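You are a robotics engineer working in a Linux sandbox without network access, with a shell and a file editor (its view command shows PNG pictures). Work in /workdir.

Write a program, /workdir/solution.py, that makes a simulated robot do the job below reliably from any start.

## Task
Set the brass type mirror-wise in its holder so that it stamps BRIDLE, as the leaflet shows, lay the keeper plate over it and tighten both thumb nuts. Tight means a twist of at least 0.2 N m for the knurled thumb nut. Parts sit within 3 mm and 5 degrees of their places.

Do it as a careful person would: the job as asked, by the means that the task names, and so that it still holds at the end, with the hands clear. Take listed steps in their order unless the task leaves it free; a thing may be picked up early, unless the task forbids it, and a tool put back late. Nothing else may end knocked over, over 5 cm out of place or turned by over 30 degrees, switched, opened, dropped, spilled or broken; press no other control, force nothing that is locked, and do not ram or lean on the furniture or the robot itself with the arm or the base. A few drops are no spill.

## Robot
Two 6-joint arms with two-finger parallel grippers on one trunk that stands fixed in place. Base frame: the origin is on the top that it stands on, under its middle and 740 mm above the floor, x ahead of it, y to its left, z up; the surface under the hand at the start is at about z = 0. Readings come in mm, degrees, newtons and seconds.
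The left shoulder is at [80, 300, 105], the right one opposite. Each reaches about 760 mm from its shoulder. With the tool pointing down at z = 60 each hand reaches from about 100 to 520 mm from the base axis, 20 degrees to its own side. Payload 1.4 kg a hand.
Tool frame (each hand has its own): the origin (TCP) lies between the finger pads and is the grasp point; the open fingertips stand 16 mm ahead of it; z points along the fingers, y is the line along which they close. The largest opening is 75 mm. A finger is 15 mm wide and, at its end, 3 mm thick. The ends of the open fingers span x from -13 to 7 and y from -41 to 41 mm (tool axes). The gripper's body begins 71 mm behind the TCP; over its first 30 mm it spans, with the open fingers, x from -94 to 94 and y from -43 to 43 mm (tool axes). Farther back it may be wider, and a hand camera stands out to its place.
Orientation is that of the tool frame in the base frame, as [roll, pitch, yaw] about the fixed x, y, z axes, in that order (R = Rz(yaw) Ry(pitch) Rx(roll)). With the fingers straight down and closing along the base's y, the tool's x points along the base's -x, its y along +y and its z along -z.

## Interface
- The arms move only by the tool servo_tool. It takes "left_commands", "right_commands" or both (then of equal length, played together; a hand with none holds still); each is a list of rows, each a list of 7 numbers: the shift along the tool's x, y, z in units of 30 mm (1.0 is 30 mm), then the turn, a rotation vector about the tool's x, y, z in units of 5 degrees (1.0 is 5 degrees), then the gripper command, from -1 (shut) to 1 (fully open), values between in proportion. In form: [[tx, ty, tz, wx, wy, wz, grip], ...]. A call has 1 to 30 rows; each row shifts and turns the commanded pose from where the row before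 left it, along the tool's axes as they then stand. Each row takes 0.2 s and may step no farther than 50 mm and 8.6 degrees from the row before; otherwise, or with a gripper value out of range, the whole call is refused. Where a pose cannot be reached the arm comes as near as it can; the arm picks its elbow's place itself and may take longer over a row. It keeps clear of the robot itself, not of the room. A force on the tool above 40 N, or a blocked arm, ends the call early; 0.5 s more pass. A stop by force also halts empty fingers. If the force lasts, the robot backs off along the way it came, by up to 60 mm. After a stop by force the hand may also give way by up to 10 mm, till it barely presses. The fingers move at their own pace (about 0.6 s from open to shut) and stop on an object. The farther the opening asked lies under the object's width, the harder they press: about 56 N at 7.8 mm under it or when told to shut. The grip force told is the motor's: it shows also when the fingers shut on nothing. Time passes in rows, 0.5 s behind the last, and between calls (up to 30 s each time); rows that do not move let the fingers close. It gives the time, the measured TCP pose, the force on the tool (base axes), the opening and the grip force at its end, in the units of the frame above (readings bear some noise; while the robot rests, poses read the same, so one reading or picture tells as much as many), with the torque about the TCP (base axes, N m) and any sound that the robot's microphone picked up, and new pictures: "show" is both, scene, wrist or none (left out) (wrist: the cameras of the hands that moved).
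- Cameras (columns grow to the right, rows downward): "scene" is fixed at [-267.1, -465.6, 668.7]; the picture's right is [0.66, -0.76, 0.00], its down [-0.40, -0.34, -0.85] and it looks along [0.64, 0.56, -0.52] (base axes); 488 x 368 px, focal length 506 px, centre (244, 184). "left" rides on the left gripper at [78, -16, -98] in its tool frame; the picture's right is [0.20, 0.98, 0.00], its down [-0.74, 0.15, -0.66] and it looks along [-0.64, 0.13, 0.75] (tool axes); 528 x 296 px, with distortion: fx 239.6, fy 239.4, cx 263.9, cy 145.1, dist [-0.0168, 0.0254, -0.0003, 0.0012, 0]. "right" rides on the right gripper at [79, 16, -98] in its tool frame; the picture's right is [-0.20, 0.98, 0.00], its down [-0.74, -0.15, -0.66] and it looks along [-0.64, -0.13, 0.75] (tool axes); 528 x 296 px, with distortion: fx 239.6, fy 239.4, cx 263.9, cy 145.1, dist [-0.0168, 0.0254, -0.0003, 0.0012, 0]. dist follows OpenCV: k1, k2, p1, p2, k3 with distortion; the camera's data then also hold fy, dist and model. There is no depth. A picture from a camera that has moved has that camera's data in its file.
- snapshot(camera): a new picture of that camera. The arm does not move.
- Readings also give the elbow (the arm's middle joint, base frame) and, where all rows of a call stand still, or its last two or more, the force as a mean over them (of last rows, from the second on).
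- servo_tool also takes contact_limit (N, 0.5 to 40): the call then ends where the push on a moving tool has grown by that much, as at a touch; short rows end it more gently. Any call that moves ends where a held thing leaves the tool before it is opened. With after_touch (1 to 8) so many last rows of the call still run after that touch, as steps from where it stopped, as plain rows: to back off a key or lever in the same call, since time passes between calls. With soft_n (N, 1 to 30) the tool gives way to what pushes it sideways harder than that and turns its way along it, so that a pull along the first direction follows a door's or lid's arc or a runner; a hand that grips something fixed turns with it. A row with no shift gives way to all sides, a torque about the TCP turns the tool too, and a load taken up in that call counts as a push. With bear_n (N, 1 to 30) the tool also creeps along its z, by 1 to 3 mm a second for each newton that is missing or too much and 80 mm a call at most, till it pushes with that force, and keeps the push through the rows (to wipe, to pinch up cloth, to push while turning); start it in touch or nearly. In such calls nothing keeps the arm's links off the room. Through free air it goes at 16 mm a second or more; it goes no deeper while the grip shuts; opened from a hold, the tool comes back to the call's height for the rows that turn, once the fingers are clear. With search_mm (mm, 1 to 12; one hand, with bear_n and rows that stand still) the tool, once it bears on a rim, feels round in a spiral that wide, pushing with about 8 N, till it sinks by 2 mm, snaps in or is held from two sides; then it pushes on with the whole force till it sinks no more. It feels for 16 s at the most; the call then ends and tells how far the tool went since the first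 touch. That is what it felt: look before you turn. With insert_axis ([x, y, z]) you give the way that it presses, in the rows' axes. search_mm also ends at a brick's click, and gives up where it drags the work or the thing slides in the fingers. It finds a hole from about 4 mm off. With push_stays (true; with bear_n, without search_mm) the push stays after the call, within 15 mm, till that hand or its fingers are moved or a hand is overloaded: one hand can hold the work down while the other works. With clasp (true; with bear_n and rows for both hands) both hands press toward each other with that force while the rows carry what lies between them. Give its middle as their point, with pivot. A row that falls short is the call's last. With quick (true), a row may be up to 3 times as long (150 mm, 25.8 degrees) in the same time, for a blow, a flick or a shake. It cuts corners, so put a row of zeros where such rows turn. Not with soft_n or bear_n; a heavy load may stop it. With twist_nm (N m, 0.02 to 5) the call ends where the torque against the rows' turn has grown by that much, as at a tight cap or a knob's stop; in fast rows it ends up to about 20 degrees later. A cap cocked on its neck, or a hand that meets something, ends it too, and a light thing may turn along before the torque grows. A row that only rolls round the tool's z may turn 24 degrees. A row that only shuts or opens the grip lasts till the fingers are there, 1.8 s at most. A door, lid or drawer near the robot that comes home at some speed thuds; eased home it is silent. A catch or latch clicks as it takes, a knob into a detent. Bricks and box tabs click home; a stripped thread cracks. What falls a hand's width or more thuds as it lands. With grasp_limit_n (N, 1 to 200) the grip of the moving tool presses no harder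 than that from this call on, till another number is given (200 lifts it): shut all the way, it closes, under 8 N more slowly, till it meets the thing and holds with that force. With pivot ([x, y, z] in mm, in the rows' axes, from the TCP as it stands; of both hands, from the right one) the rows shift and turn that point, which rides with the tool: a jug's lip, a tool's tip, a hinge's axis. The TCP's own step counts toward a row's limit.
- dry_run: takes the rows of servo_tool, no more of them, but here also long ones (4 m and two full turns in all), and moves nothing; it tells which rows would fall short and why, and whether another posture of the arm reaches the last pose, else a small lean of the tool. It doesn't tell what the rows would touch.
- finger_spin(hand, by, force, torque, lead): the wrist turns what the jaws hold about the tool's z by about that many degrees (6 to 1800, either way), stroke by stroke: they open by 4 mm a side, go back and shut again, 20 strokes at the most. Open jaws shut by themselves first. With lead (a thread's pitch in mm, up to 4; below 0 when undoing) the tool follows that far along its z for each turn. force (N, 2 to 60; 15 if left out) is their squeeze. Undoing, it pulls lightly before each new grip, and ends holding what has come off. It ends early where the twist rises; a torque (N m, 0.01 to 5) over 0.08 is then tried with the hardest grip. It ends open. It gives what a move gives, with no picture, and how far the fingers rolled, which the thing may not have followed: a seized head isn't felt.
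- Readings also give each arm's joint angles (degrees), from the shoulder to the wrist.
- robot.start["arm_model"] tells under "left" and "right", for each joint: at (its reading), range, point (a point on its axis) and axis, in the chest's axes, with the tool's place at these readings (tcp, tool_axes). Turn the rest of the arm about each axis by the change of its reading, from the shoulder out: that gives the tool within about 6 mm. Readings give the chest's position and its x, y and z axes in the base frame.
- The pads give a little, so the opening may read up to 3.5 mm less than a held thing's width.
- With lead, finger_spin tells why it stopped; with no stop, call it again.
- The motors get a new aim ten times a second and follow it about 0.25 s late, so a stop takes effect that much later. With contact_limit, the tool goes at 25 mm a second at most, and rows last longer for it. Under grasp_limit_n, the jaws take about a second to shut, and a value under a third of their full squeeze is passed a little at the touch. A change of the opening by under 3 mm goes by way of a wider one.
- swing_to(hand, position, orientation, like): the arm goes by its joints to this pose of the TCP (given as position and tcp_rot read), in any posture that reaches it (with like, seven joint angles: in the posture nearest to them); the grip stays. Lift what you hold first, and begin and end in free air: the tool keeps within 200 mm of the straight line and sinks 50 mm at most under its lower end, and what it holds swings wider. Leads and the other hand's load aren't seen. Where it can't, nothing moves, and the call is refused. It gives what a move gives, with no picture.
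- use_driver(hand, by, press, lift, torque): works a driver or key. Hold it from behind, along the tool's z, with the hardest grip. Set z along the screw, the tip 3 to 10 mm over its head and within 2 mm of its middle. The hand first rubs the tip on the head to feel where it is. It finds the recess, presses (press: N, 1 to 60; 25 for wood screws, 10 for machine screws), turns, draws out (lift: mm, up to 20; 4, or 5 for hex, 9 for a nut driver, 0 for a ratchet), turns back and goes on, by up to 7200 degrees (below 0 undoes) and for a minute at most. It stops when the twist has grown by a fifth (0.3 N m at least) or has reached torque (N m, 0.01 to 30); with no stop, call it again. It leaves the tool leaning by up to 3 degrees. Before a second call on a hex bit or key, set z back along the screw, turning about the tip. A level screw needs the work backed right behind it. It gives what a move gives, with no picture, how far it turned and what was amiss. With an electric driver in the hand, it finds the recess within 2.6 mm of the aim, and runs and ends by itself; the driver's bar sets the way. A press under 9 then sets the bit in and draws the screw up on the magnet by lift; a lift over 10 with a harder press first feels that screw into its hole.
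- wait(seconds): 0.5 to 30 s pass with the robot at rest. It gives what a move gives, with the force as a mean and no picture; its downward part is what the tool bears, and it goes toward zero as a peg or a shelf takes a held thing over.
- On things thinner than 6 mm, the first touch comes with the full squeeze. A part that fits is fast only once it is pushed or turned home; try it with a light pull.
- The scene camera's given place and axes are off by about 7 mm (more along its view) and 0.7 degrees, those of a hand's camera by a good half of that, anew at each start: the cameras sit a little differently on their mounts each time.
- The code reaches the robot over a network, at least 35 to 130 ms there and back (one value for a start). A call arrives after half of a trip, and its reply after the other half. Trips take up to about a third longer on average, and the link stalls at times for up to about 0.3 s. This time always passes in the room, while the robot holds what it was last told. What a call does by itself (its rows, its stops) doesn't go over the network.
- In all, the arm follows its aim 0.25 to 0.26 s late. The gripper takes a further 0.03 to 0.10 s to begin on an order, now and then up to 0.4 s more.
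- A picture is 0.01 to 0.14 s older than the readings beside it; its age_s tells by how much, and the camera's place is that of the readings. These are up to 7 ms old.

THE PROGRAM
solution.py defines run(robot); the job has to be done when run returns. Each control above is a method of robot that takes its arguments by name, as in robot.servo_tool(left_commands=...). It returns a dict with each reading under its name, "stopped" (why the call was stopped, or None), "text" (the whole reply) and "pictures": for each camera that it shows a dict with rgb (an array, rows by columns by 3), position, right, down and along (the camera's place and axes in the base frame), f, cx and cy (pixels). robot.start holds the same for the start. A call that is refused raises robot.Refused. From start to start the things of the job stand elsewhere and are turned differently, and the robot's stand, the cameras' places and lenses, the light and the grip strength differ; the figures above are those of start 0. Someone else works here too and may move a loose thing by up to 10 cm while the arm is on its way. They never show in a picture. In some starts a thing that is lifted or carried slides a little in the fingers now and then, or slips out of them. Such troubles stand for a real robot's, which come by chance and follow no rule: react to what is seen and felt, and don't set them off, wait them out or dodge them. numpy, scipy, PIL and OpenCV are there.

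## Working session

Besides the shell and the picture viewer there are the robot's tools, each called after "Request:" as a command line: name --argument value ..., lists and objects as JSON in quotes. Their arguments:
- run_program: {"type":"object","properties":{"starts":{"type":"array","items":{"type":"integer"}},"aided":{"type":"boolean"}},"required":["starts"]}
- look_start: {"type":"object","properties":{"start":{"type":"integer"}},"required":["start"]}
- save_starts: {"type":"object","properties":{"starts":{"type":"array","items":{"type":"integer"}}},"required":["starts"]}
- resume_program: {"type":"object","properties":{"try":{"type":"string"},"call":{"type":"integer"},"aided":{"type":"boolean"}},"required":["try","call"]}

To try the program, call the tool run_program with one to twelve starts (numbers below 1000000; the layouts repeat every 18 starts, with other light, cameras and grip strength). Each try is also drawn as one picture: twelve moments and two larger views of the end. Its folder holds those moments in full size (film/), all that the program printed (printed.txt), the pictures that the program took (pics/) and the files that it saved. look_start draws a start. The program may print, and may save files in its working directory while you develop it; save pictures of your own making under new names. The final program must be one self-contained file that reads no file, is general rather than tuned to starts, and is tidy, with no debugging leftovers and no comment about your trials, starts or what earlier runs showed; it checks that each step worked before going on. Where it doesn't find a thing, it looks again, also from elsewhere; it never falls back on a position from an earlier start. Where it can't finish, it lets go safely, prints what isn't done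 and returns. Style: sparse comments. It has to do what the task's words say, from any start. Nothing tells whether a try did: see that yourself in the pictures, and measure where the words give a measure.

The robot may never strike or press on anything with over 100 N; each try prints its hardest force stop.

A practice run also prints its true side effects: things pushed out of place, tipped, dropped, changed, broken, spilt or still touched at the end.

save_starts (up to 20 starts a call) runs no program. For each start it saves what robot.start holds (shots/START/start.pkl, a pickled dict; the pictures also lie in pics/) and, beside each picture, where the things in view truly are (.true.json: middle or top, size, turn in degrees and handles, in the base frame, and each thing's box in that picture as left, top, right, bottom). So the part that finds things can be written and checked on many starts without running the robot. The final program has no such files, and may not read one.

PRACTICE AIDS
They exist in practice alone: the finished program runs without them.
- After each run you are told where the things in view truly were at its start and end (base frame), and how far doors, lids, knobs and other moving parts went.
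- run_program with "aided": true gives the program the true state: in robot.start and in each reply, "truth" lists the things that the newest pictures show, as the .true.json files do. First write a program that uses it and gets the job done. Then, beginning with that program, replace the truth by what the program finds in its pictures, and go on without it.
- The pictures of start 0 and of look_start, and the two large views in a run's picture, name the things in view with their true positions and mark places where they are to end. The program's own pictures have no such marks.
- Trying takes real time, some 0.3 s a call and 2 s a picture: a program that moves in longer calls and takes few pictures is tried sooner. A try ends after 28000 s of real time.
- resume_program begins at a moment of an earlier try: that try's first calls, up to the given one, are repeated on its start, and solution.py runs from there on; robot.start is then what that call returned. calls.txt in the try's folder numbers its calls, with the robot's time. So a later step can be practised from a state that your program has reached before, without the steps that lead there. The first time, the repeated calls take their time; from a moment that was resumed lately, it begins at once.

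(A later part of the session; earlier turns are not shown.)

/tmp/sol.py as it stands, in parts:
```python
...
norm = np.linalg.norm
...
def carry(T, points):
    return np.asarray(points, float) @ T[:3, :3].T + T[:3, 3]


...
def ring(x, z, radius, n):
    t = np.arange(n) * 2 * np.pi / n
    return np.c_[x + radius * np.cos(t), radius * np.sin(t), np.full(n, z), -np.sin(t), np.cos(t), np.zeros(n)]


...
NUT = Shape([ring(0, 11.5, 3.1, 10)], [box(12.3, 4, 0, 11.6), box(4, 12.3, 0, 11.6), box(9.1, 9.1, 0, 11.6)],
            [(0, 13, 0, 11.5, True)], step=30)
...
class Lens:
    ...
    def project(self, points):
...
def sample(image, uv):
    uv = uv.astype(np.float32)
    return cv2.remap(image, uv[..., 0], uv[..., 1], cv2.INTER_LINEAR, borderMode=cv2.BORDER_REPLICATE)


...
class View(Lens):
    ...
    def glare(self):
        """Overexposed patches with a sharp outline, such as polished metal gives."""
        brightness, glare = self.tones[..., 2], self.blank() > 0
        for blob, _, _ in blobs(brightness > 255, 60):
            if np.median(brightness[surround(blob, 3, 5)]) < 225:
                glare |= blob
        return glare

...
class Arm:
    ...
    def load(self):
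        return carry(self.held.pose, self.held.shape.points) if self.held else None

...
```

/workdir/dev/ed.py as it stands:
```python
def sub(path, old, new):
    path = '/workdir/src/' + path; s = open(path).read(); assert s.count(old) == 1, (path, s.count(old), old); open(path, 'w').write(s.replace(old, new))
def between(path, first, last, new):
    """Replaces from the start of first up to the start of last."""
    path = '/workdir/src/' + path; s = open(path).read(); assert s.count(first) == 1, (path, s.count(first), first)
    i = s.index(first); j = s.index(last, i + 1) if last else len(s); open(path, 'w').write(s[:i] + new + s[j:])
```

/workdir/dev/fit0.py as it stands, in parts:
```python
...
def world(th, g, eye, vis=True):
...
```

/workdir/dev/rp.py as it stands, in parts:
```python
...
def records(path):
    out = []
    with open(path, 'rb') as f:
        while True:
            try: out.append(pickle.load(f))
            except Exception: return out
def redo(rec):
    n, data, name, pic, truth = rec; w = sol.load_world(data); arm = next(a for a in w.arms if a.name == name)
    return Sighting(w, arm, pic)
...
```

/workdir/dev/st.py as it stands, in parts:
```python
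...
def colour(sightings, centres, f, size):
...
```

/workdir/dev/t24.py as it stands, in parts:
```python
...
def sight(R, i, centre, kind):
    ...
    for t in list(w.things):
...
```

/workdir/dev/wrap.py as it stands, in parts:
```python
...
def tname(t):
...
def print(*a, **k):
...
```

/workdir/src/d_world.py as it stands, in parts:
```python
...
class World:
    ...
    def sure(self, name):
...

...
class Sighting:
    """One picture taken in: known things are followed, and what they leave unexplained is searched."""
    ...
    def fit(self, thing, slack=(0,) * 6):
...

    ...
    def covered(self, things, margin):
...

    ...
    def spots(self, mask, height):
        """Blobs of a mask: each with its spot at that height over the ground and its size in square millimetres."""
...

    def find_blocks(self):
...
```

View /tmp/m.png

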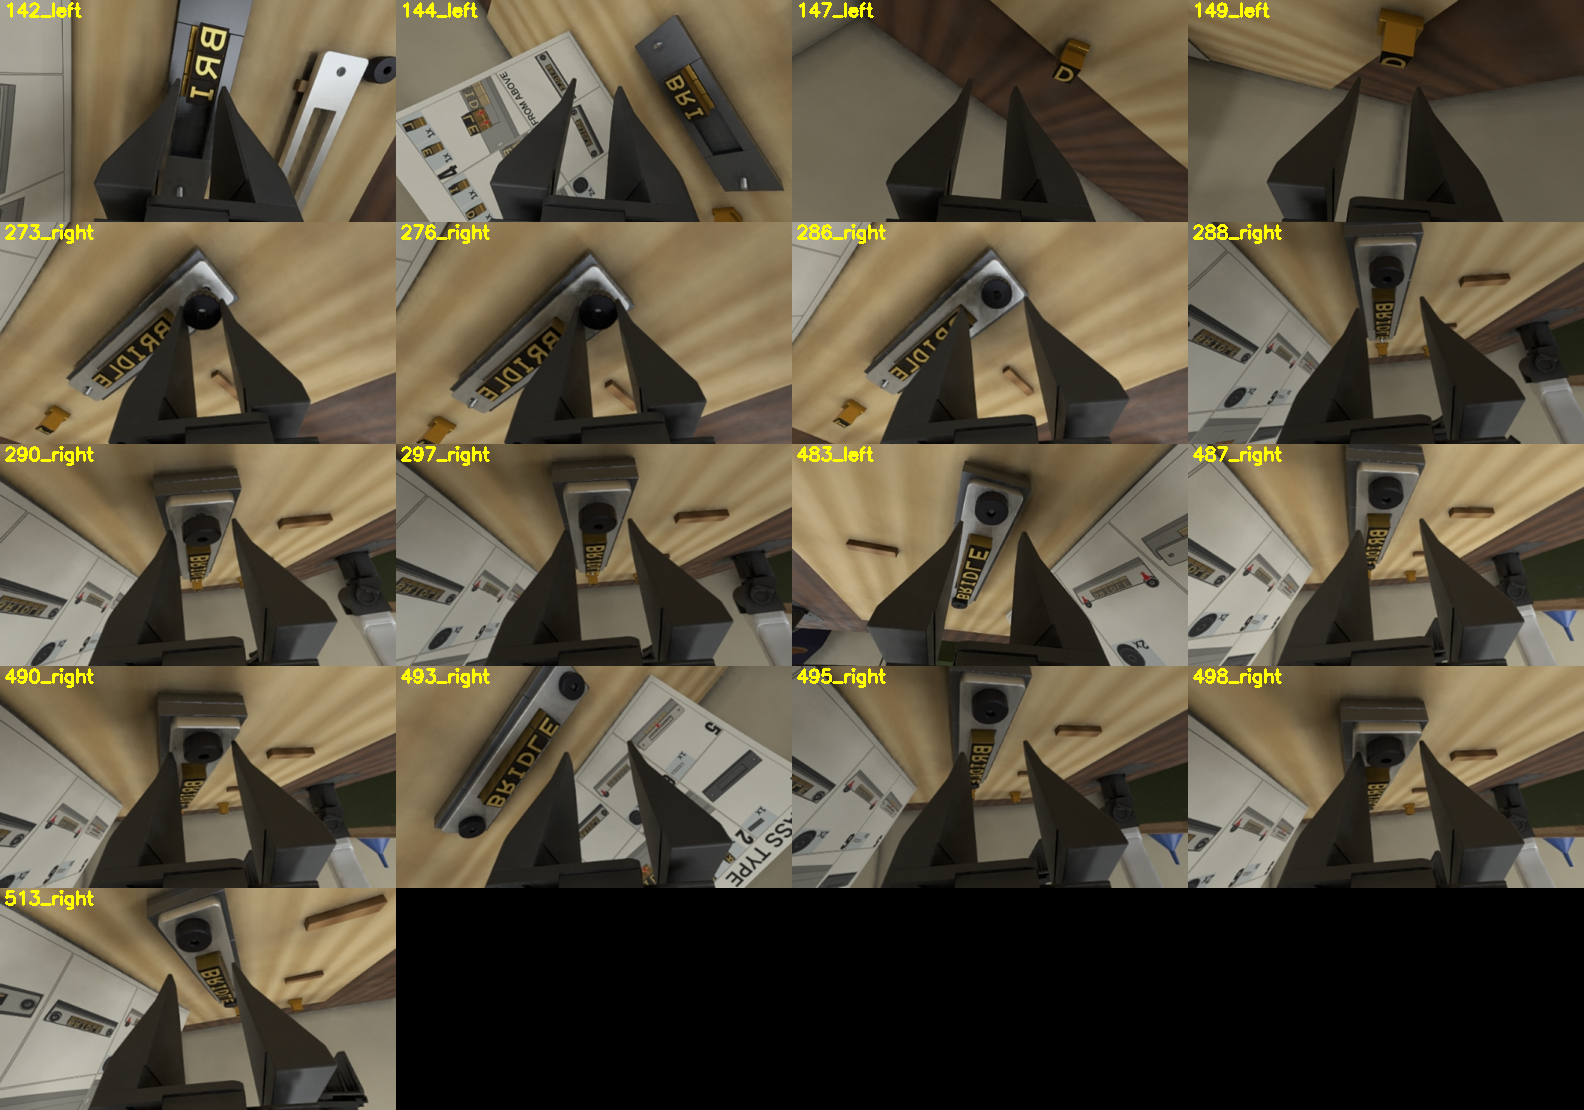

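```bash
cd /workdir; python3 - <<'E'
import sys; sys.path.insert(0,'dev')
from ed import *
between('d_world.py', "    def find_blocks(self):", "            higher = ", '''    def find_blocks(self):
        def known(*kinds):
            return self.covered([thing for thing in self.world.things if thing.kind in kinds], 3)

        self.colour['block'] = self.view.brass & ~known('block', 'leaflet')
        if self.world.sure('plate'):
            self.colour['block'] |= self.view.glare() & ~self.covered(self.world.things, 6)
        brass = cv2.morphologyEx(self.colour['block'].astype(np.uint8), cv2.MORPH_CLOSE, np.ones((5, 5)))
        for blob, spot, size in self.spots(brass, 15):
            if size < 60 or known('block', 'leaflet', 'rests')[blob].mean() > .7:
                continue
''')
E
cd dev; cat > t48.py <<'E'
from rp import *
import glob
rows = []
_cred = Sighting.credible
def cred(self, thing, fit, new=False):
    if thing.name == 'nut' and not thing.hand and fit.count >= 25:
        uv = self.view.project(carry(fit.M, ring(0, 11.5, 8.5, 16)[:, :3]))[None]
        t = sample(self.view.tones, uv)[0]; P = carry(self.arm.camera @ fit.M, NUT.centre)
        d = min([norm(P - x['centre']) for x in TRUTH if tname(x) == 'nut'] + [999])
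        rows.append((RUN, I, new, fit.support, np.percentile(t[:, 0] - self.arm.wood[0], 75), np.percentile(t[:, 2] / self.arm.wood[2], 75), d))
    return _cred(self, thing, fit, new)
Sighting.credible = cred
for d in [f for a in sys.argv[2:] for f in sorted(glob.glob(f'/workdir/runs/{a}/sight.pkl'))]:
    R = records(d); RUN = d.split('/')[3]
    for I in list(range(len(R)))[::3]:
        TRUTH = R[I][4]
        if any(tname(x) == 'nut' for x in TRUTH): redo(R[I])
pickle.dump(rows, open(sys.argv[1], 'wb'))
E
(timeout 570 python3 t48.py /tmp/n1.pkl '025_*' '022_*' > /tmp/a.txt 2>&1 &) ; sleep 3; timeout 560 python3 t48.py /tmp/n2.pkl '020_*' '019_start10*'; sleep 20; cat /tmp/a.txt; python3 - <<'E'
import pickle, numpy as np
np.set_printoptions(precision=2, suppress=True, linewidth=200)
rows = pickle.load(open('/tmp/n1.pkl','rb')) + pickle.load(open('/tmp/n2.pkl','rb'))
A = np.array([r[2:] for r in rows], float); good = (A[:,4] < 6) & (A[:,1] > .55)
print(len(A), good.sum(), 'warmth', np.percentile(A[good,2], (1,50,90,97,99,100)), 'shade', np.percentile(A[good,3], (1,50,90,99,100)))
print('true, support', np.percentile(A[A[:,4] < 4, 1], (0,1,3,10,50)))
for r in rows:
    if r[6] < 6 and (r[4] > -.23 or r[3] < .58) or r[6] >= 6 and r[3] > .5: print(r[0], r[1] + 1, np.array(r[2:], float))
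E
```

```text
1472 949 warmth [-0.52 -0.33 -0.21 -0.09  0.03  0.08] shade [0.17 0.22 0.34 0.52 0.66]
true, support [0.15 0.6  0.66 0.72 0.8 ]
025_start4027 40 [ 0.    0.85 -0.19  0.29  1.29]
025_start4027 40 [ 0.    0.85 -0.19  0.29  1.29]
025_start4084 46 [ 1.    0.7  -0.19  0.22  0.98]
025_start4084 127 [ 0.    0.88 -0.21  0.19  1.38]
025_start4084 127 [ 0.    0.88 -0.21  0.19  1.38]
025_start4103 22 [ 0.    0.86 -0.18  0.28  1.8 ]
025_start4103 22 [ 0.    0.86 -0.18  0.28  1.8 ]
022_start109 13 [ 0.    0.8  -0.2   0.31  0.82]
022_start109 13 [ 0.    0.8  -0.2   0.31  0.82]
022_start109 85 [ 0.    0.94 -0.22  0.29  1.82]
022_start109 85 [ 0.    0.94 -0.22  0.29  1.82]
022_start112 7 [ 1.    0.95 -0.25  0.21 19.48]
022_start112 19 [ 0.    0.81 -0.08  0.26  1.64]
022_start112 19 [ 0.    0.81 -0.08  0.26  1.64]
022_start112 22 [ 0.    0.81 -0.23  0.25  1.48]
022_start112 22 [ 0.    0.81 -0.23  0.25  1.48]
022_start112 40 [ 0.    0.76 -0.14  0.38  1.77]
022_start112 40 [ 0.    0.76 -0.14  0.38  1.77]
022_start112 43 [ 0.    0.83 -0.2   0.25  2.54]
022_start112 43 [ 0.    0.83 -0.2   0.25  2.54]
022_start112 52 [ 0.    0.85 -0.16  0.32  2.27]
022_start112 52 [ 0.    0.85 -0.16  0.32  2.27]
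022_start112 52 [ 1.    0.88 -0.18  0.32  7.46]
022_start112 55 [0.   0.75 0.02 0.49 1.34]
022_start112 55 [0.   0.75 0.02 0.49 1.34]
022_start112 58 [  1.     0.51  -0.26   0.28 250.35]
022_start112 70 [ 0.    0.8  -0.11  0.23  1.42]
022_start112 70 [ 0.    0.8  -0.11  0.23  1.42]
022_start200 10 [ 1.    0.8  -0.48  0.37  6.31]
022_start200 49 [ 0.    0.73 -0.21  0.23  1.64]
022_start200 49 [ 0.    0.73 -0.21  0.23  1.64]
022_start200 52 [ 0.    0.72 -0.2   0.22  1.79]
022_start200 52 [ 0.    0.72 -0.2   0.22  1.79]
022_start200 55 [ 0.    0.76 -0.21  0.22  1.77]
022_start200 55 [ 0.    0.76 -0.21  0.22  1.77]
022_start200 58 [ 0.    0.74 -0.21  0.22  1.98]
022_start200 58 [ 0.    0.74 -0.21  0.22  1.98]
022_start200 61 [ 0.    0.67 -0.22  0.23  1.58]
022_start200 61 [ 0.    0.67 -0.22  0.23  1.58]
022_start200 82 [0.   0.86 0.05 0.35 2.83]
022_start200 82 [0.   0.86 0.05 0.35 2.83]
022_start201 7 [ 0.    0.86 -0.53  0.41  6.29]
022_start201 7 [ 0.    0.86 -0.53  0.41  6.29]
022_start201 25 [ 0.    0.88 -0.19  0.24  1.07]
022_start201 25 [ 0.    0.88 -0.19  0.24  1.07]
022_start204 46 [ 1.    0.87 -0.48  0.27  6.41]
022_start204 52 [ 0.    0.72 -0.22  0.25  1.21]
022_start204 52 [ 0.    0.72 -0.22  0.25  1.21]
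022_start204 88 [0.   0.78 0.08 0.36 1.57]
022_start204 88 [0.   0.78 0.08 0.36 1.57]
022_start206 4 [ 1.    0.91 -0.39  0.21  7.6 ]
022_start206 37 [ 0.    0.82 -0.1   0.23  1.15]
022_start206 37 [ 0.    0.82 -0.1   0.23  1.15]
022_start206 43 [ 0.    0.62 -0.04  0.37  3.07]
022_start206 43 [ 0.    0.88 -0.08  0.31  2.12]
022_start206 43 [ 0.    0.62 -0.04  0.37  3.07]
022_start206 55 [ 0.    0.79 -0.21  0.23  1.22]
022_start206 55 [ 0.    0.79 -0.21  0.23  1.22]
022_start206 58 [ 0.    0.72 -0.21  0.24  1.1 ]
022_start206 58 [ 0.    0.72 -0.21  0.24  1.1 ]
022_start206 61 [ 0.    0.75 -0.22  0.23  0.96]
022_start206 61 [ 0.    0.75 -0.22  0.23  0.96]
022_start206 64 [ 0.    0.75 -0.22  0.23  1.08]
022_start206 64 [ 0.    0.75 -0.22  0.23  1.08]
022_start206 67 [ 0.    0.63 -0.21  0.23  1.16]
022_start206 67 [ 0.    0.63 -0.21  0.23  1.16]
022_start206 88 [ 0.    0.73 -0.22  0.23  0.89]
022_start206 88 [ 0.    0.73 -0.22  0.23  0.89]
022_start207 7 [ 1.    0.89 -0.42  0.25  6.53]
022_start207 10 [ 0.    0.85 -0.09  0.34  2.48]
022_start207 10 [ 0.    0.85 -0.09  0.34  2.48]
022_start207 10 [ 1.    0.88 -0.07  0.36  3.89]
022_start207 13 [ 0.    0.86 -0.2   0.31  3.65]
022_start207 13 [ 0.    0.86 -0.2   0.31  3.65]
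022_start207 16 [ 0.    0.78 -0.12  0.22  3.5 ]
022_start207 16 [ 0.    0.78 -0.12  0.22  3.5 ]
022_start207 16 [ 1.    0.81 -0.1   0.22  3.99]
022_start207 40 [ 0.    0.86 -0.43  0.26  7.12]
022_start207 40 [ 0.    0.86 -0.43  0.26  7.12]
022_start207 76 [ 0.    0.82 -0.4   0.22  6.96]
022_start207 76 [ 0.    0.82 -0.4   0.22  6.96]
022_start207 79 [ 0.    0.84 -0.4   0.22  7.48]
022_start207 79 [ 0.    0.84 -0.4   0.22  7.48]
022_start210 4 [ 1.    0.81 -0.3   0.2  12.98]
022_start211 7 [ 1.    0.52 -0.29  0.27 47.89]
022_start211 13 [ 1.    0.89 -0.22  0.26  1.16]
022_start211 37 [ 0.    0.89 -0.08  0.39  2.84]
022_start211 37 [ 0.    0.89 -0.08  0.39  2.84]
022_start211 40 [ 0.    0.84 -0.14  0.3   2.56]
022_start211 40 [ 0.    0.84 -0.14  0.3   2.56]
022_start211 55 [ 0.    0.71 -0.22  0.26  1.07]
022_start211 55 [ 0.    0.71 -0.22  0.26  1.07]
022_start211 58 [ 0.    0.76 -0.22  0.25  1.38]
022_start211 58 [ 0.    0.76 -0.22  0.25  1.38]
022_start211 61 [ 0.    0.75 -0.22  0.24  1.48]
022_start211 61 [ 0.    0.75 -0.22  0.24  1.48]
022_start211 64 [ 0.    0.77 -0.22  0.26  1.31]
022_start211 64 [ 0.    0.77 -0.22  0.26  1.31]
022_start211 67 [ 0.    0.71 -0.22  0.24  1.38]
022_start211 67 [ 0.    0.71 -0.22  0.24  1.38]
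022_start211 88 [ 0.    0.72 -0.22  0.25  0.77]
022_start211 88 [ 0.    0.72 -0.22  0.25  0.77]
022_start212 4 [ 1.    0.89 -0.31  0.2   7.6 ]
022_start212 22 [ 0.    0.85 -0.11  0.27  2.49]
022_start212 22 [ 0.    0.85 -0.11  0.27  2.49]
022_start212 46 [ 0.    0.84 -0.19  0.29  1.97]
022_start212 46 [ 0.    0.84 -0.19  0.29  1.97]
022_start212 61 [ 0.    0.85 -0.04  0.33  2.6 ]
022_start212 61 [ 0.    0.85 -0.04  0.33  2.6 ]
022_start212 64 [ 0.    0.78 -0.22  0.21  1.9 ]
022_start212 64 [ 0.    0.78 -0.22  0.21  1.9 ]
022_start212 67 [ 0.    0.74 -0.21  0.23  1.02]
022_start212 67 [ 0.    0.74 -0.21  0.23  1.02]
022_start212 70 [ 0.    0.75 -0.22  0.21  0.92]
022_start212 70 [ 0.    0.75 -0.22  0.21  0.92]
022_start212 73 [ 0.    0.76 -0.21  0.23  1.12]
022_start212 73 [ 0.    0.76 -0.21  0.23  1.12]
022_start212 76 [ 0.    0.64 -0.21  0.22  1.03]
022_start212 76 [ 0.    0.64 -0.21  0.22  1.03]
022_start212 79 [ 0.    0.66 -0.21  0.22  1.26]
022_start212 79 [ 0.    0.66 -0.21  0.22  1.26]
022_start212 100 [0.   0.84 0.08 0.35 1.79]
022_start212 100 [0.   0.84 0.08 0.35 1.79]
022_start214 67 [ 0.    0.93 -0.1   0.31  2.95]
022_start214 67 [ 0.    0.93 -0.1   0.31  2.95]
022_start214 94 [ 0.    0.72 -0.22  0.27  2.82]
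022_start214 94 [ 0.    0.72 -0.22  0.27  2.82]
022_start214 109 [ 0.    0.88 -0.09  0.34  2.51]
022_start214 109 [ 0.    0.88 -0.09  0.34  2.51]
022_start215 4 [ 1.    0.89 -0.29  0.21 12.11]
022_start215 7 [ 1.    0.92 -0.4   0.21  8.86]
022_start215 25 [ 0.    0.86 -0.19  0.25  2.15]
022_start215 25 [ 0.    0.86 -0.19  0.25  2.15]
020_start100 4 [ 0.    0.91 -0.35  0.23 16.84]
020_start100 4 [ 0.    0.91 -0.35  0.23 16.84]
020_start100 10 [ 0.    0.85 -0.42  0.22 13.54]
020_start100 10 [ 0.    0.85 -0.42  0.22 13.54]
020_start100 13 [ 0.    0.74 -0.26  0.22 15.59]
020_start100 13 [ 0.    0.74 -0.26  0.22 15.59]
020_start100 19 [ 0.    0.8  -0.49  0.47 13.82]
020_start100 19 [ 0.    0.8  -0.49  0.47 13.82]
020_start100 25 [ 0.    0.83 -0.15  0.26 15.75]
020_start100 25 [ 0.    0.83 -0.15  0.26 15.75]
020_start100 25 [ 1.    0.84 -0.15  0.26 16.03]
020_start100 28 [ 0.    0.86 -0.2   0.25 15.81]
020_start100 28 [ 0.    0.86 -0.2   0.25 15.81]
020_start100 31 [ 0.    0.78 -0.23  0.23 15.74]
020_start100 31 [ 0.    0.78 -0.23  0.23 15.74]
020_start100 37 [ 0.    0.8  -0.29  0.23 16.17]
020_start100 37 [ 0.    0.8  -0.29  0.23 16.17]
020_start100 43 [ 0.    0.81 -0.5   0.27 14.32]
020_start100 43 [ 0.    0.81 -0.5   0.27 14.32]
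020_start100 46 [ 0.    0.81 -0.45  0.2  14.52]
020_start100 46 [ 0.    0.81 -0.45  0.2  14.52]
020_start100 49 [ 0.    0.77 -0.31  0.18 14.81]
020_start100 49 [ 0.    0.77 -0.31  0.18 14.81]
020_start100 52 [ 0.    0.82 -0.31  0.17 15.06]
020_start100 52 [ 0.    0.82 -0.31  0.17 15.06]
020_start100 55 [ 0.    0.82 -0.32  0.18 15.63]
020_start100 55 [ 0.    0.82 -0.32  0.18 15.63]
020_start100 58 [ 0.    0.81 -0.33  0.18 15.51]
020_start100 58 [ 0.    0.81 -0.33  0.18 15.51]
020_start100 64 [ 0.    0.79 -0.44  0.22 16.48]
020_start100 64 [ 0.    0.79 -0.44  0.22 16.48]
020_start100 67 [ 0.    0.69 -0.44  0.19 15.9 ]
020_start100 67 [ 0.    0.69 -0.44  0.19 15.9 ]
020_start100 70 [ 0.    0.72 -0.44  0.19 15.8 ]
020_start100 70 [ 0.    0.72 -0.44  0.19 15.8 ]
020_start100 73 [ 0.    0.67 -0.43  0.18 15.71]
020_start100 73 [ 0.    0.67 -0.43  0.18 15.71]
020_start100 76 [ 0.    0.84 -0.37  0.2  14.35]
020_start100 76 [ 0.    0.84 -0.37  0.2  14.35]
020_start105 13 [ 0.    0.85 -0.34  0.24  7.92]
020_start105 13 [ 0.    0.85 -0.34  0.24  7.92]
020_start105 19 [ 0.    0.9  -0.31  0.21 11.83]
020_start105 19 [ 0.    0.9  -0.31  0.21 11.83]
020_start105 22 [ 0.    0.9  -0.06  0.3  11.54]
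020_start105 22 [ 0.    0.9  -0.06  0.3  11.54]
020_start105 25 [ 0.    0.86 -0.28  0.21 11.53]
020_start105 25 [ 0.    0.86 -0.28  0.21 11.53]
020_start105 28 [ 0.    0.9  -0.24  0.21 11.81]
020_start105 28 [ 0.    0.9  -0.24  0.21 11.81]
020_start105 52 [ 0.    0.84 -0.37  0.22 10.18]
020_start105 52 [ 0.    0.84 -0.37  0.22 10.18]
020_start105 58 [ 0.    0.85 -0.24  0.21 10.86]
020_start105 58 [ 0.    0.85 -0.24  0.21 10.86]
020_start105 61 [ 0.    0.75 -0.49  0.3  11.1 ]
020_start105 61 [ 0.    0.75 -0.49  0.3  11.1 ]
020_start105 64 [ 0.    0.7  -0.28  0.17 10.49]
020_start105 64 [ 0.    0.7  -0.28  0.17 10.49]
020_start105 112 [ 0.    0.84 -0.47  0.23  9.6 ]
020_start105 112 [ 0.    0.84 -0.47  0.23  9.6 ]
020_start105 115 [ 0.    0.77 -0.48  0.24  7.34]
020_start105 115 [ 0.    0.77 -0.48  0.24  7.34]
020_start105 118 [ 0.    0.78 -0.24  0.22  7.61]
020_start105 118 [ 0.    0.78 -0.24  0.22  7.61]
020_start105 121 [ 0.    0.73 -0.23  0.23  7.31]
020_start105 121 [ 0.    0.73 -0.23  0.23  7.31]
020_start105 124 [ 0.    0.74 -0.23  0.23  7.03]
020_start105 124 [ 0.    0.74 -0.23  0.23  7.03]
020_start105 127 [ 0.    0.73 -0.23  0.23  7.13]
020_start105 127 [ 0.    0.73 -0.23  0.23  7.13]
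020_start105 130 [ 0.    0.65 -0.23  0.22  6.82]
020_start105 130 [ 0.    0.65 -0.23  0.22  6.82]
020_start105 133 [ 0.    0.68 -0.24  0.23  6.46]
020_start105 133 [ 0.    0.68 -0.24  0.23  6.46]
020_start105 136 [ 1.    0.86 -0.34  0.22 11.06]
020_start105 142 [ 0.    0.8  -0.22  0.22  9.27]
020_start105 142 [ 0.    0.8  -0.22  0.22  9.27]
020_start105 145 [ 0.    0.76 -0.21  0.22  8.42]
020_start105 145 [ 0.    0.76 -0.21  0.22  8.42]
020_start105 148 [ 0.    0.78 -0.21  0.23  8.26]
020_start105 148 [ 0.    0.78 -0.21  0.23  8.26]
020_start105 151 [ 0.    0.76 -0.2   0.23  8.03]
020_start105 151 [ 0.    0.76 -0.2   0.23  8.03]
020_start105 154 [ 0.    0.73 -0.2   0.23  7.56]
020_start105 154 [ 0.    0.73 -0.2   0.23  7.56]
020_start105 157 [ 0.    0.76 -0.21  0.23  7.53]
020_start105 157 [ 0.    0.76 -0.21  0.23  7.53]
020_start105 160 [ 0.    0.85 -0.32  0.2   7.3 ]
020_start105 160 [ 0.    0.85 -0.32  0.2   7.3 ]
020_start105 160 [0.   0.86 0.02 0.35 8.52]
020_start105 160 [0.   0.86 0.02 0.35 8.52]
020_start109 4 [ 0.    0.75 -0.28  0.23  6.93]
020_start109 4 [ 0.    0.75 -0.28  0.23  6.93]
020_start109 10 [ 0.    0.8  -0.48  0.36 17.04]
020_start109 10 [ 0.    0.8  -0.48  0.36 17.04]
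020_start109 10 [ 0.    0.75 -0.35  0.21 21.47]
020_start109 10 [ 0.    0.75 -0.35  0.21 21.47]
020_start109 13 [ 1.    0.8  -0.21  0.24  6.95]
020_start109 19 [ 0.    0.81 -0.32  0.19 23.7 ]
020_start109 19 [ 0.    0.81 -0.32  0.19 23.7 ]
020_start109 22 [ 0.    0.93 -0.27  0.36 23.29]
020_start109 22 [ 0.    0.93 -0.27  0.36 23.29]
020_start109 25 [ 0.    0.84 -0.38  0.21 23.2 ]
020_start109 25 [ 0.    0.84 -0.38  0.21 23.2 ]
020_start109 34 [ 0.    0.83 -0.34  0.18 22.25]
020_start109 34 [ 0.    0.83 -0.34  0.18 22.25]
020_start109 37 [ 0.    0.86 -0.31  0.19 22.31]
020_start109 37 [ 0.    0.86 -0.31  0.19 22.31]
020_start109 40 [ 0.    0.84 -0.3   0.18 18.73]
020_start109 40 [ 0.    0.84 -0.3   0.18 18.73]
020_start109 43 [ 0.    0.84 -0.4   0.21 20.41]
020_start109 43 [ 0.    0.84 -0.4   0.21 20.41]
020_start109 49 [ 0.    0.8  -0.39  0.2  21.77]
020_start109 49 [ 0.    0.8  -0.39  0.2  21.77]
020_start109 52 [0.   0.02 0.08 0.88 4.02]
020_start109 52 [0.   0.02 0.08 0.88 4.02]
020_start109 61 [ 0.    0.93 -0.3   0.25 21.24]
020_start109 61 [ 0.    0.93 -0.3   0.25 21.24]
020_start109 64 [ 0.    0.78 -0.39  0.2  21.73]
020_start109 64 [ 0.    0.78 -0.39  0.2  21.73]
020_start109 64 [0.   0.15 0.02 0.5  3.13]
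020_start109 64 [ 0.    0.78 -0.42  0.39 16.89]
020_start109 64 [ 0.    0.78 -0.42  0.39 16.89]
020_start109 67 [ 0.    0.7  -0.5   0.48 17.42]
020_start109 67 [ 0.    0.7  -0.5   0.48 17.42]
020_start109 67 [ 0.    0.79 -0.26  0.2  20.93]
020_start109 67 [ 0.    0.79 -0.26  0.2  20.93]
020_start109 70 [ 0.    0.73 -0.5   0.48 17.99]
020_start109 70 [ 0.    0.73 -0.5   0.48 17.99]
020_start109 70 [ 0.    0.87 -0.27  0.26 21.27]
020_start109 70 [ 0.    0.87 -0.27  0.26 21.27]
020_start109 73 [ 0.    0.83 -0.37  0.23 21.25]
020_start109 73 [ 0.    0.83 -0.37  0.23 21.25]
020_start109 76 [ 0.    0.85 -0.41  0.21 21.52]
020_start109 76 [ 0.    0.85 -0.41  0.21 21.52]
020_start109 79 [ 0.    0.87 -0.44  0.22 21.13]
020_start109 79 [ 0.    0.87 -0.44  0.22 21.13]
020_start109 82 [ 0.    0.76 -0.41  0.28 21.62]
020_start109 82 [ 0.    0.76 -0.41  0.28 21.62]
020_start109 85 [ 0.    0.79 -0.44  0.22 21.42]
020_start109 85 [ 0.    0.79 -0.44  0.22 21.42]
020_start109 94 [ 0.    0.84 -0.35  0.19 20.98]
020_start109 94 [ 0.    0.84 -0.35  0.19 20.98]
020_start109 97 [ 0.    0.75 -0.27  0.25 21.4 ]
020_start109 97 [ 0.    0.75 -0.27  0.25 21.4 ]
020_start109 100 [ 0.    0.68 -0.39  0.2  20.17]
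020_start109 100 [ 0.    0.68 -0.39  0.2  20.17]
020_start109 100 [ 0.    0.72 -0.26  0.34 20.83]
020_start109 100 [ 0.    0.72 -0.26  0.34 20.83]
020_start109 103 [ 0.    0.76 -0.38  0.2  19.8 ]
020_start109 103 [ 0.    0.76 -0.38  0.2  19.8 ]
020_start109 103 [ 0.    0.81 -0.26  0.34 20.76]
020_start109 103 [ 0.    0.81 -0.26  0.34 20.76]
020_start109 106 [ 0.    0.77 -0.38  0.2  19.57]
020_start109 106 [ 0.    0.77 -0.38  0.2  19.57]
020_start109 106 [ 0.    0.82 -0.27  0.33 20.9 ]
020_start109 106 [ 0.    0.82 -0.27  0.33 20.9 ]
020_start109 109 [ 0.    0.74 -0.38  0.2  19.47]
020_start109 109 [ 0.    0.74 -0.38  0.2  19.47]
020_start109 109 [ 0.    0.78 -0.27  0.33 20.93]
020_start109 109 [ 0.    0.78 -0.27  0.33 20.93]
020_start109 112 [ 0.    0.8  -0.39  0.2  19.98]
020_start109 112 [ 0.    0.8  -0.39  0.2  19.98]
020_start109 112 [ 0.    0.8  -0.25  0.34 20.84]
020_start109 112 [ 0.    0.8  -0.25  0.34 20.84]
020_start109 115 [ 0.    0.84 -0.39  0.19 19.12]
020_start109 115 [ 0.    0.84 -0.39  0.19 19.12]
020_start109 115 [ 0.    0.88 -0.4   0.26 20.69]
020_start109 115 [ 0.    0.88 -0.4   0.26 20.69]
020_start109 121 [ 0.    0.76 -0.45  0.2  19.44]
020_start109 121 [ 0.    0.76 -0.45  0.2  19.44]
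020_start109 124 [ 0.    0.71 -0.46  0.18 19.46]
020_start109 124 [ 0.    0.71 -0.46  0.18 19.46]
020_start109 127 [ 0.    0.73 -0.46  0.18 19.52]
020_start109 127 [ 0.    0.73 -0.46  0.18 19.52]
020_start109 130 [ 0.    0.75 -0.47  0.19 20.15]
020_start109 130 [ 0.    0.75 -0.47  0.19 20.15]
020_start109 133 [ 0.    0.81 -0.4   0.17 20.57]
< truncated lines 313-340 >
... ]
020_start110 85 [0.   0.89 0.1  0.33 7.2 ]
020_start110 85 [0.   0.89 0.1  0.33 7.2 ]
020_start111 4 [ 1.    0.91 -0.49  0.28  9.19]
020_start111 7 [ 1.    0.91 -0.35  0.24 16.38]
020_start111 10 [ 0.    0.79 -0.53  0.42  8.78]
020_start111 10 [ 0.    0.79 -0.53  0.42  8.78]
020_start111 37 [ 0.    0.68 -0.36  0.55  8.98]
020_start111 37 [ 0.    0.68 -0.36  0.55  8.98]
020_start111 52 [ 0.    0.73 -0.34  0.2   9.87]
020_start111 52 [ 0.    0.73 -0.34  0.2   9.87]
020_start111 55 [ 0.    0.76 -0.33  0.2  10.44]
020_start111 55 [ 0.    0.76 -0.33  0.2  10.44]
020_start111 58 [ 0.    0.78 -0.33  0.2  10.65]
020_start111 58 [ 0.    0.78 -0.33  0.2  10.65]
020_start111 61 [ 0.    0.83 -0.33  0.19 10.4 ]
020_start111 61 [ 0.    0.83 -0.33  0.19 10.4 ]
020_start111 64 [ 0.    0.79 -0.34  0.2  10.1 ]
020_start111 64 [ 0.    0.79 -0.34  0.2  10.1 ]
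020_start111 67 [ 0.    0.86 -0.33  0.2   9.75]
020_start111 67 [ 0.    0.86 -0.33  0.2   9.75]
020_start111 73 [ 0.    0.73 -0.42  0.24 11.43]
020_start111 73 [ 0.    0.73 -0.42  0.24 11.43]
020_start111 76 [ 0.    0.72 -0.4   0.2  11.03]
020_start111 76 [ 0.    0.72 -0.4   0.2  11.03]
020_start111 79 [ 0.    0.74 -0.4   0.19 10.98]
020_start111 79 [ 0.    0.74 -0.4   0.19 10.98]
020_start111 82 [ 0.    0.76 -0.41  0.2  10.9 ]
020_start111 82 [ 0.    0.76 -0.41  0.2  10.9 ]
020_start111 85 [ 0.    0.77 -0.35  0.19  9.8 ]
020_start111 85 [ 0.    0.77 -0.35  0.19  9.8 ]
020_start112 7 [ 0.    0.94 -0.27  0.19 15.65]
020_start112 7 [ 0.    0.94 -0.27  0.19 15.65]
020_start112 22 [ 0.    0.78 -0.21  0.35  1.43]
020_start112 22 [ 0.    0.78 -0.21  0.35  1.43]
020_start112 25 [ 0.    0.81 -0.2   0.25  1.65]
020_start112 25 [ 0.    0.81 -0.2   0.25  1.65]
020_start112 25 [ 1.    0.82 -0.2   0.25  1.55]
020_start112 28 [ 0.    0.86 -0.01  0.28  1.75]
020_start112 28 [ 0.    0.86 -0.01  0.28  1.75]
020_start112 40 [ 0.    0.96 -0.25  0.24  6.61]
020_start112 40 [ 0.    0.96 -0.25  0.24  6.61]
020_start112 55 [ 0.    0.41 -0.33  0.32  4.74]
020_start112 55 [ 0.    0.41 -0.33  0.32  4.74]
020_start112 61 [ 0.    0.78 -0.05  0.37  4.98]
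020_start112 61 [ 0.    0.78 -0.05  0.37  4.98]
020_start112 73 [ 0.    0.51 -0.14  0.27  2.55]
020_start112 73 [ 0.    0.51 -0.14  0.27  2.55]
020_start113 10 [ 0.    0.71 -0.37  0.23 14.3 ]
020_start113 10 [ 0.    0.71 -0.37  0.23 14.3 ]
020_start113 34 [ 0.    0.84 -0.3   0.24  8.14]
020_start113 34 [ 0.    0.84 -0.3   0.24  8.14]
020_start113 37 [ 0.    0.79 -0.29  0.23  6.8 ]
020_start113 37 [ 0.    0.79 -0.29  0.23  6.8 ]
020_start113 40 [ 0.    0.9  -0.34  0.25  7.93]
020_start113 40 [ 0.    0.9  -0.34  0.25  7.93]
020_start113 46 [ 0.    0.83 -0.31  0.15  6.34]
020_start113 46 [ 0.    0.83 -0.31  0.15  6.34]
020_start113 49 [ 0.    0.69 -0.09  0.31  7.67]
020_start113 49 [ 0.    0.69 -0.09  0.31  7.67]
020_start113 52 [ 0.    0.77 -0.2   0.33  4.41]
020_start113 52 [ 0.    0.77 -0.2   0.33  4.41]
020_start113 55 [ 0.    0.74 -0.19  0.33  4.34]
020_start113 55 [ 0.    0.74 -0.19  0.33  4.34]
020_start113 58 [ 0.    0.73 -0.21  0.34  4.31]
020_start113 58 [ 0.    0.73 -0.21  0.34  4.31]
020_start113 61 [ 0.    0.79 -0.21  0.34  4.29]
020_start113 61 [ 0.    0.79 -0.21  0.34  4.29]
020_start113 64 [ 0.    0.76 -0.21  0.33  4.04]
020_start113 64 [ 0.    0.76 -0.21  0.33  4.04]
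020_start113 67 [ 0.    0.74 -0.21  0.33  4.04]
020_start113 67 [ 0.    0.74 -0.21  0.33  4.04]
020_start113 73 [ 0.    0.81 -0.38  0.21  6.68]
020_start113 73 [ 0.    0.81 -0.38  0.21  6.68]
020_start113 76 [ 0.    0.82 -0.29  0.18  6.62]
020_start113 76 [ 0.    0.82 -0.29  0.18  6.62]
020_start113 79 [ 0.    0.75 -0.3   0.18  6.5 ]
020_start113 79 [ 0.    0.75 -0.3   0.18  6.5 ]
020_start113 82 [ 0.    0.81 -0.31  0.18  6.43]
020_start113 82 [ 0.    0.81 -0.31  0.18  6.43]
020_start113 85 [ 0.    0.9  -0.1   0.31  6.69]
020_start113 85 [ 0.    0.9  -0.1   0.31  6.69]
020_start115 7 [ 0.    0.92 -0.41  0.21  7.97]
020_start115 7 [ 0.    0.92 -0.41  0.21  7.97]
020_start115 16 [ 0.    0.9  -0.4   0.17  6.78]
020_start115 16 [ 0.    0.9  -0.4   0.17  6.78]
020_start115 19 [ 0.    0.81 -0.45  0.26  6.49]
020_start115 19 [ 0.    0.81 -0.45  0.26  6.49]
020_start115 40 [ 0.    0.88 -0.29  0.29  6.27]
020_start115 40 [ 0.    0.88 -0.29  0.29  6.27]
020_start115 52 [ 0.    0.78 -0.21  0.22  5.16]
020_start115 52 [ 0.    0.78 -0.21  0.22  5.16]
020_start115 55 [ 0.    0.71 -0.19  0.22  5.06]
020_start115 55 [ 0.    0.71 -0.19  0.22  5.06]
020_start115 58 [ 0.    0.72 -0.21  0.22  4.8 ]
020_start115 58 [ 0.    0.72 -0.21  0.22  4.8 ]
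020_start115 61 [ 0.    0.72 -0.21  0.22  4.59]
020_start115 61 [ 0.    0.72 -0.21  0.22  4.59]
020_start115 64 [ 0.    0.74 -0.21  0.21  4.4 ]
020_start115 64 [ 0.    0.74 -0.21  0.21  4.4 ]
020_start115 67 [ 0.    0.6  -0.21  0.22  3.86]
020_start115 67 [ 0.    0.6  -0.21  0.22  3.86]
020_start115 70 [ 0.    0.79 -0.07  0.4   6.68]
020_start115 70 [ 0.    0.79 -0.07  0.4   6.68]
020_start115 79 [ 0.    0.77 -0.31  0.18  6.25]
020_start115 79 [ 0.    0.77 -0.31  0.18  6.25]
020_start115 82 [ 0.    0.77 -0.33  0.18  6.56]
020_start115 82 [ 0.    0.77 -0.33  0.18  6.56]
020_start115 85 [ 0.    0.81 -0.3   0.18  6.19]
020_start115 85 [ 0.    0.81 -0.3   0.18  6.19]
020_start115 88 [ 0.    0.68 -0.21  0.21  4.53]
020_start115 88 [ 0.    0.68 -0.21  0.21  4.53]
020_start115 88 [0.   0.79 0.04 0.39 6.08]
020_start115 88 [0.   0.79 0.04 0.39 6.08]
020_start117 10 [ 0.    0.79 -0.14  0.35  6.76]
020_start117 10 [ 0.    0.79 -0.14  0.35  6.76]
020_start117 10 [ 1.    0.78 -0.13  0.36  6.49]
020_start117 13 [ 0.    0.8  -0.13  0.31  6.48]
020_start117 13 [ 0.    0.8  -0.13  0.31  6.48]
020_start117 13 [ 1.    0.82 -0.11  0.32  6.3 ]
020_start117 22 [ 0.    0.87 -0.41  0.24  6.13]
020_start117 22 [ 0.    0.87 -0.41  0.24  6.13]
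020_start117 34 [ 0.    0.79 -0.24  0.23  6.23]
020_start117 34 [ 0.    0.79 -0.24  0.23  6.23]
020_start117 46 [ 0.    0.69 -0.2   0.37  4.76]
020_start117 46 [ 0.    0.69 -0.2   0.37  4.76]
020_start117 46 [ 1.    0.87 -0.21  0.36 13.84]
020_start117 58 [ 0.    0.73 -0.33  0.2   7.09]
020_start117 58 [ 0.    0.73 -0.33  0.2   7.09]
020_start117 61 [ 0.    0.78 -0.43  0.26  6.12]
020_start117 61 [ 0.    0.78 -0.43  0.26  6.12]
020_start117 70 [ 0.    0.78 -0.37  0.18  6.06]
020_start117 70 [ 0.    0.78 -0.37  0.18  6.06]
020_start117 73 [ 0.    0.72 -0.38  0.18  6.1 ]
020_start117 73 [ 0.    0.72 -0.38  0.18  6.1 ]
020_start117 76 [ 0.    0.84 -0.38  0.19  6.19]
020_start117 76 [ 0.    0.84 -0.38  0.19  6.19]
020_start117 79 [ 0.    0.86 -0.38  0.18  6.21]
020_start117 79 [ 0.    0.86 -0.38  0.18  6.21]
020_start117 97 [ 0.    0.84 -0.37  0.21  6.88]
020_start117 97 [ 0.    0.84 -0.37  0.21  6.88]
020_start135 13 [ 0.    0.78 -0.21  0.27  5.44]
020_start135 13 [ 0.    0.78 -0.21  0.27  5.44]
019_start100 4 [ 0.    0.9  -0.33  0.23 17.58]
019_start100 4 [ 0.    0.9  -0.33  0.23 17.58]
019_start100 16 [ 0.    0.76 -0.31  0.21 12.13]
019_start100 16 [ 0.    0.76 -0.31  0.21 12.13]
019_start100 19 [ 0.    0.8  -0.26  0.21 12.44]
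019_start100 19 [ 0.    0.8  -0.26  0.21 12.44]
019_start100 22 [ 0.    0.77 -0.49  0.27  9.41]
019_start100 22 [ 0.    0.77 -0.49  0.27  9.41]
019_start100 25 [ 0.    0.83 -0.23  0.23 13.81]
019_start100 25 [ 0.    0.83 -0.23  0.23 13.81]
019_start100 28 [ 0.    0.84 -0.36  0.25 10.52]
019_start100 28 [ 0.    0.84 -0.36  0.25 10.52]
019_start100 31 [ 0.    0.81 -0.19  0.25 13.41]
019_start100 31 [ 0.    0.81 -0.19  0.25 13.41]
019_start100 31 [ 1.    0.82 -0.19  0.25 13.12]
019_start100 37 [ 0.    0.85 -0.21  0.25 13.56]
019_start100 37 [ 0.    0.85 -0.21  0.25 13.56]
019_start100 40 [ 0.    0.82 -0.25  0.24 13.43]
019_start100 40 [ 0.    0.82 -0.25  0.24 13.43]
019_start100 43 [ 0.    0.85 -0.37  0.22 13.2 ]
019_start100 43 [ 0.    0.85 -0.37  0.22 13.2 ]
019_start100 46 [ 0.    0.86 -0.29  0.22 13.09]
019_start100 46 [ 0.    0.86 -0.29  0.22 13.09]
019_start100 49 [ 0.    0.82 -0.29  0.21 13.58]
019_start100 49 [ 0.    0.82 -0.29  0.21 13.58]
019_start100 58 [ 0.    0.83 -0.36  0.2   9.87]
019_start100 58 [ 0.    0.83 -0.36  0.2   9.87]
019_start100 61 [ 0.    0.76 -0.31  0.18 10.2 ]
019_start100 61 [ 0.    0.76 -0.31  0.18 10.2 ]
019_start100 64 [ 0.    0.79 -0.32  0.18 10.53]
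019_start100 64 [ 0.    0.79 -0.32  0.18 10.53]
019_start100 67 [ 0.    0.78 -0.32  0.18 10.79]
019_start100 67 [ 0.    0.78 -0.32  0.18 10.79]
019_start100 70 [ 0.    0.81 -0.5   0.25 10.73]
019_start100 70 [ 0.    0.81 -0.5   0.25 10.73]
019_start100 76 [ 0.    0.71 -0.42  0.19 12.79]
019_start100 76 [ 0.    0.71 -0.42  0.19 12.79]
019_start100 79 [ 0.    0.74 -0.42  0.19 12.49]
019_start100 79 [ 0.    0.74 -0.42  0.19 12.49]
019_start100 82 [ 0.    0.73 -0.41  0.18 12.23]
019_start100 82 [ 0.    0.73 -0.41  0.18 12.23]
019_start100 85 [ 0.    0.76 -0.42  0.18 12.16]
019_start100 85 [ 0.    0.76 -0.42  0.18 12.16]
019_start100 88 [ 0.    0.73 -0.28  0.18  8.9 ]
019_start100 88 [ 0.    0.73 -0.28  0.18  8.9 ]
019_start101 13 [ 0.    0.84 -0.22  0.27  4.26]
019_start101 13 [ 0.    0.84 -0.22  0.27  4.26]
019_start101 64 [ 0.    0.38 -0.17  0.28  1.36]
019_start101 64 [ 0.    0.38 -0.17  0.28  1.36]
019_start101 76 [ 0.    0.27 -0.12  0.25  1.76]
019_start101 76 [ 0.    0.27 -0.12  0.25  1.76]
019_start102 4 [ 1.    0.85 -0.34  0.2   6.59]
019_start103 19 [ 0.    0.76 -0.5   0.43  6.35]
019_start103 19 [ 0.    0.76 -0.5   0.43  6.35]
019_start103 37 [ 0.    0.83 -0.18  0.33  5.95]
019_start103 37 [ 0.    0.83 -0.18  0.33  5.95]
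019_start103 40 [ 0.    0.83 -0.25  0.24  6.35]
019_start103 40 [ 0.    0.83 -0.25  0.24  6.35]
019_start103 43 [ 0.    0.84 -0.15  0.38  6.21]
019_start103 43 [ 0.    0.84 -0.15  0.38  6.21]
019_start103 58 [ 0.    0.78 -0.23  0.23  1.75]
019_start103 58 [ 0.    0.78 -0.23  0.23  1.75]
019_start103 64 [ 0.    0.74 -0.23  0.23  2.15]
019_start103 64 [ 0.    0.74 -0.23  0.23  2.15]
019_start103 67 [ 0.    0.75 -0.22  0.23  2.3 ]
019_start103 67 [ 0.    0.75 -0.22  0.23  2.3 ]
019_start103 76 [ 0.    0.87 -0.46  0.24  6.38]
019_start103 76 [ 0.    0.87 -0.46  0.24  6.38]
019_start103 79 [ 0.    0.86 -0.46  0.24  6.37]
019_start103 79 [ 0.    0.86 -0.46  0.24  6.37]
019_start103 94 [ 0.    0.95 -0.22  0.41  2.01]
019_start103 94 [ 0.    0.95 -0.22  0.41  2.01]
019_start103 97 [0.   0.89 0.07 0.33 2.83]
019_start103 97 [0.   0.89 0.07 0.33 2.83]
019_start104 4 [ 0.    0.87 -0.41  0.22  6.98]
019_start104 4 [ 0.    0.87 -0.41  0.22  6.98]
019_start104 13 [ 0.    0.81 -0.26  0.36  6.91]
019_start104 13 [ 0.    0.81 -0.26  0.36  6.91]
019_start104 16 [ 0.    0.84 -0.2   0.31  7.71]
019_start104 16 [ 0.    0.84 -0.2   0.31  7.71]
019_start104 31 [ 0.    0.86 -0.55  0.27  9.51]
019_start104 31 [ 0.    0.86 -0.55  0.27  9.51]
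019_start104 34 [ 0.    0.84 -0.27  0.31  7.65]
019_start104 34 [ 0.    0.84 -0.27  0.31  7.65]
019_start104 40 [ 0.    0.82 -0.3   0.23  7.71]
019_start104 40 [ 0.    0.82 -0.3   0.23  7.71]
019_start104 46 [ 0.    0.89 -0.36  0.21  9.81]
019_start104 46 [ 0.    0.89 -0.36  0.21  9.81]
019_start104 55 [ 0.    0.85 -0.33  0.21  8.05]
019_start104 55 [ 0.    0.85 -0.33  0.21  8.05]
019_start104 61 [ 0.    0.82 -0.34  0.21  7.67]
019_start104 61 [ 0.    0.82 -0.34  0.21  7.67]
019_start104 67 [ 0.    0.84 -0.43  0.2   6.25]
019_start104 67 [ 0.    0.84 -0.43  0.2   6.25]
019_start104 70 [ 0.    0.83 -0.34  0.18  8.29]
019_start104 70 [ 0.    0.83 -0.34  0.18  8.29]
019_start104 70 [ 0.    0.85 -0.08  0.35  9.87]
019_start104 70 [ 0.    0.85 -0.08  0.35  9.87]
019_start104 73 [ 0.    0.78 -0.22  0.22  8.1 ]
019_start104 73 [ 0.    0.78 -0.22  0.22  8.1 ]
019_start104 76 [ 0.    0.76 -0.21  0.24  8.08]
019_start104 76 [ 0.    0.76 -0.21  0.24  8.08]
019_start104 79 [ 0.    0.82 -0.21  0.24  7.98]
019_start104 79 [ 0.    0.82 -0.21  0.24  7.98]
019_start104 82 [ 0.    0.74 -0.21  0.24  8.03]
019_start104 82 [ 0.    0.74 -0.21  0.24  8.03]
019_start104 85 [ 0.    0.67 -0.22  0.24  8.26]
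019_start104 85 [ 0.    0.67 -0.22  0.24  8.26]
019_start104 88 [ 0.    0.72 -0.21  0.22  8.59]
019_start104 88 [ 0.    0.72 -0.21  0.22  8.59]
019_start104 94 [ 0.    0.95 -0.29  0.38  8.06]
019_start104 94 [ 0.    0.95 -0.29  0.38  8.06]
019_start104 97 [ 0.    0.8  -0.36  0.19  6.91]
019_start104 97 [ 0.    0.8  -0.36  0.19  6.91]
019_start104 100 [ 0.    0.81 -0.34  0.19  6.9 ]
019_start104 100 [ 0.    0.81 -0.34  0.19  6.9 ]
019_start104 103 [ 0.    0.78 -0.33  0.19  7.01]
019_start104 103 [ 0.    0.78 -0.33  0.19  7.01]
019_start104 106 [ 0.    0.82 -0.34  0.19  7.13]
019_start104 106 [ 0.    0.82 -0.34  0.19  7.13]
019_start104 109 [ 0.    0.85 -0.31  0.21  8.46]
019_start104 109 [ 0.    0.85 -0.31  0.21  8.46]
019_start105 67 [ 0.    0.75 -0.22  0.23  1.13]
019_start105 67 [ 0.    0.75 -0.22  0.23  1.13]
019_start105 70 [ 0.    0.75 -0.23  0.23  1.18]
019_start105 70 [ 0.    0.75 -0.23  0.23  1.18]
019_start105 73 [ 0.    0.76 -0.21  0.23  1.12]
019_start105 73 [ 0.    0.76 -0.21  0.23  1.12]
019_start105 76 [ 0.    0.72 -0.23  0.23  0.85]
019_start105 76 [ 0.    0.72 -0.23  0.23  0.85]
019_start105 79 [ 0.    0.65 -0.23  0.22  0.92]
019_start105 79 [ 0.    0.65 -0.23  0.22  0.92]
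019_start105 88 [ 0.    0.91 -0.42  0.22  6.3 ]
019_start105 88 [ 0.    0.91 -0.42  0.22  6.3 ]
019_start105 109 [ 0.    0.7  -0.22  0.22  1.85]
019_start105 109 [ 0.    0.7  -0.22  0.22  1.85]
019_start105 109 [0.   0.74 0.03 0.4  5.88]
019_start105 109 [0.   0.74 0.03 0.4  5.88]
019_start106 43 [ 0.    0.83 -0.13  0.3   5.04]
019_start106 43 [ 0.    0.83 -0.13  0.3   5.04]
019_start106 70 [ 0.    0.72 -0.18  0.28  3.73]
019_start106 70 [ 0.    0.72 -0.18  0.28  3.73]
019_start106 85 [ 0.    0.7  -0.09  0.49  5.2 ]
019_start106 85 [ 0.    0.7  -0.09  0.49  5.2 ]
019_start107 4 [ 1.    0.8  -0.24  0.22 13.85]
019_start107 25 [ 0.    0.8  -0.16  0.28  9.93]
019_start107 25 [ 0.    0.8  -0.16  0.28  9.93]
019_start107 49 [ 0.    0.82 -0.44  0.21 12.24]
019_start107 49 [ 0.    0.82 -0.44  0.21 12.24]
019_start107 52 [ 0.    0.8  -0.43  0.18 11.84]
019_start107 52 [ 0.    0.8  -0.43  0.18 11.84]
019_start107 55 [ 0.    0.75 -0.44  0.18 11.6 ]
019_start107 55 [ 0.    0.75 -0.44  0.18 11.6 ]
019_start107 58 [ 0.    0.74 -0.45  0.18 11.59]
019_start107 58 [ 0.    0.74 -0.45  0.18 11.59]
019_start107 61 [ 0.    0.85 -0.46  0.23 10.23]
019_start107 61 [ 0.    0.85 -0.46  0.23 10.23]
019_start107 64 [ 0.    0.85 -0.46  0.2  10.36]
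019_start107 64 [ 0.    0.85 -0.46  0.2  10.36]
019_start107 64 [ 0.    0.82 -0.38  0.29 12.5 ]
019_start107 64 [ 0.    0.82 -0.38  0.29 12.5 ]
019_start107 67 [ 0.    0.78 -0.43  0.19 11.52]
019_start107 67 [ 0.    0.78 -0.43  0.19 11.52]
019_start107 70 [ 0.    0.76 -0.43  0.19 11.92]
019_start107 70 [ 0.    0.76 -0.43  0.19 11.92]
019_start107 73 [ 0.    0.8  -0.45  0.19 12.27]
019_start107 73 [ 0.    0.8  -0.45  0.19 12.27]
019_start107 76 [ 0.    0.84 -0.45  0.22 11.69]
019_start107 76 [ 0.    0.84 -0.45  0.22 11.69]
019_start107 79 [ 0.    0.84 -0.45  0.21 12.5 ]
019_start107 79 [ 0.    0.84 -0.45  0.21 12.5 ]
```

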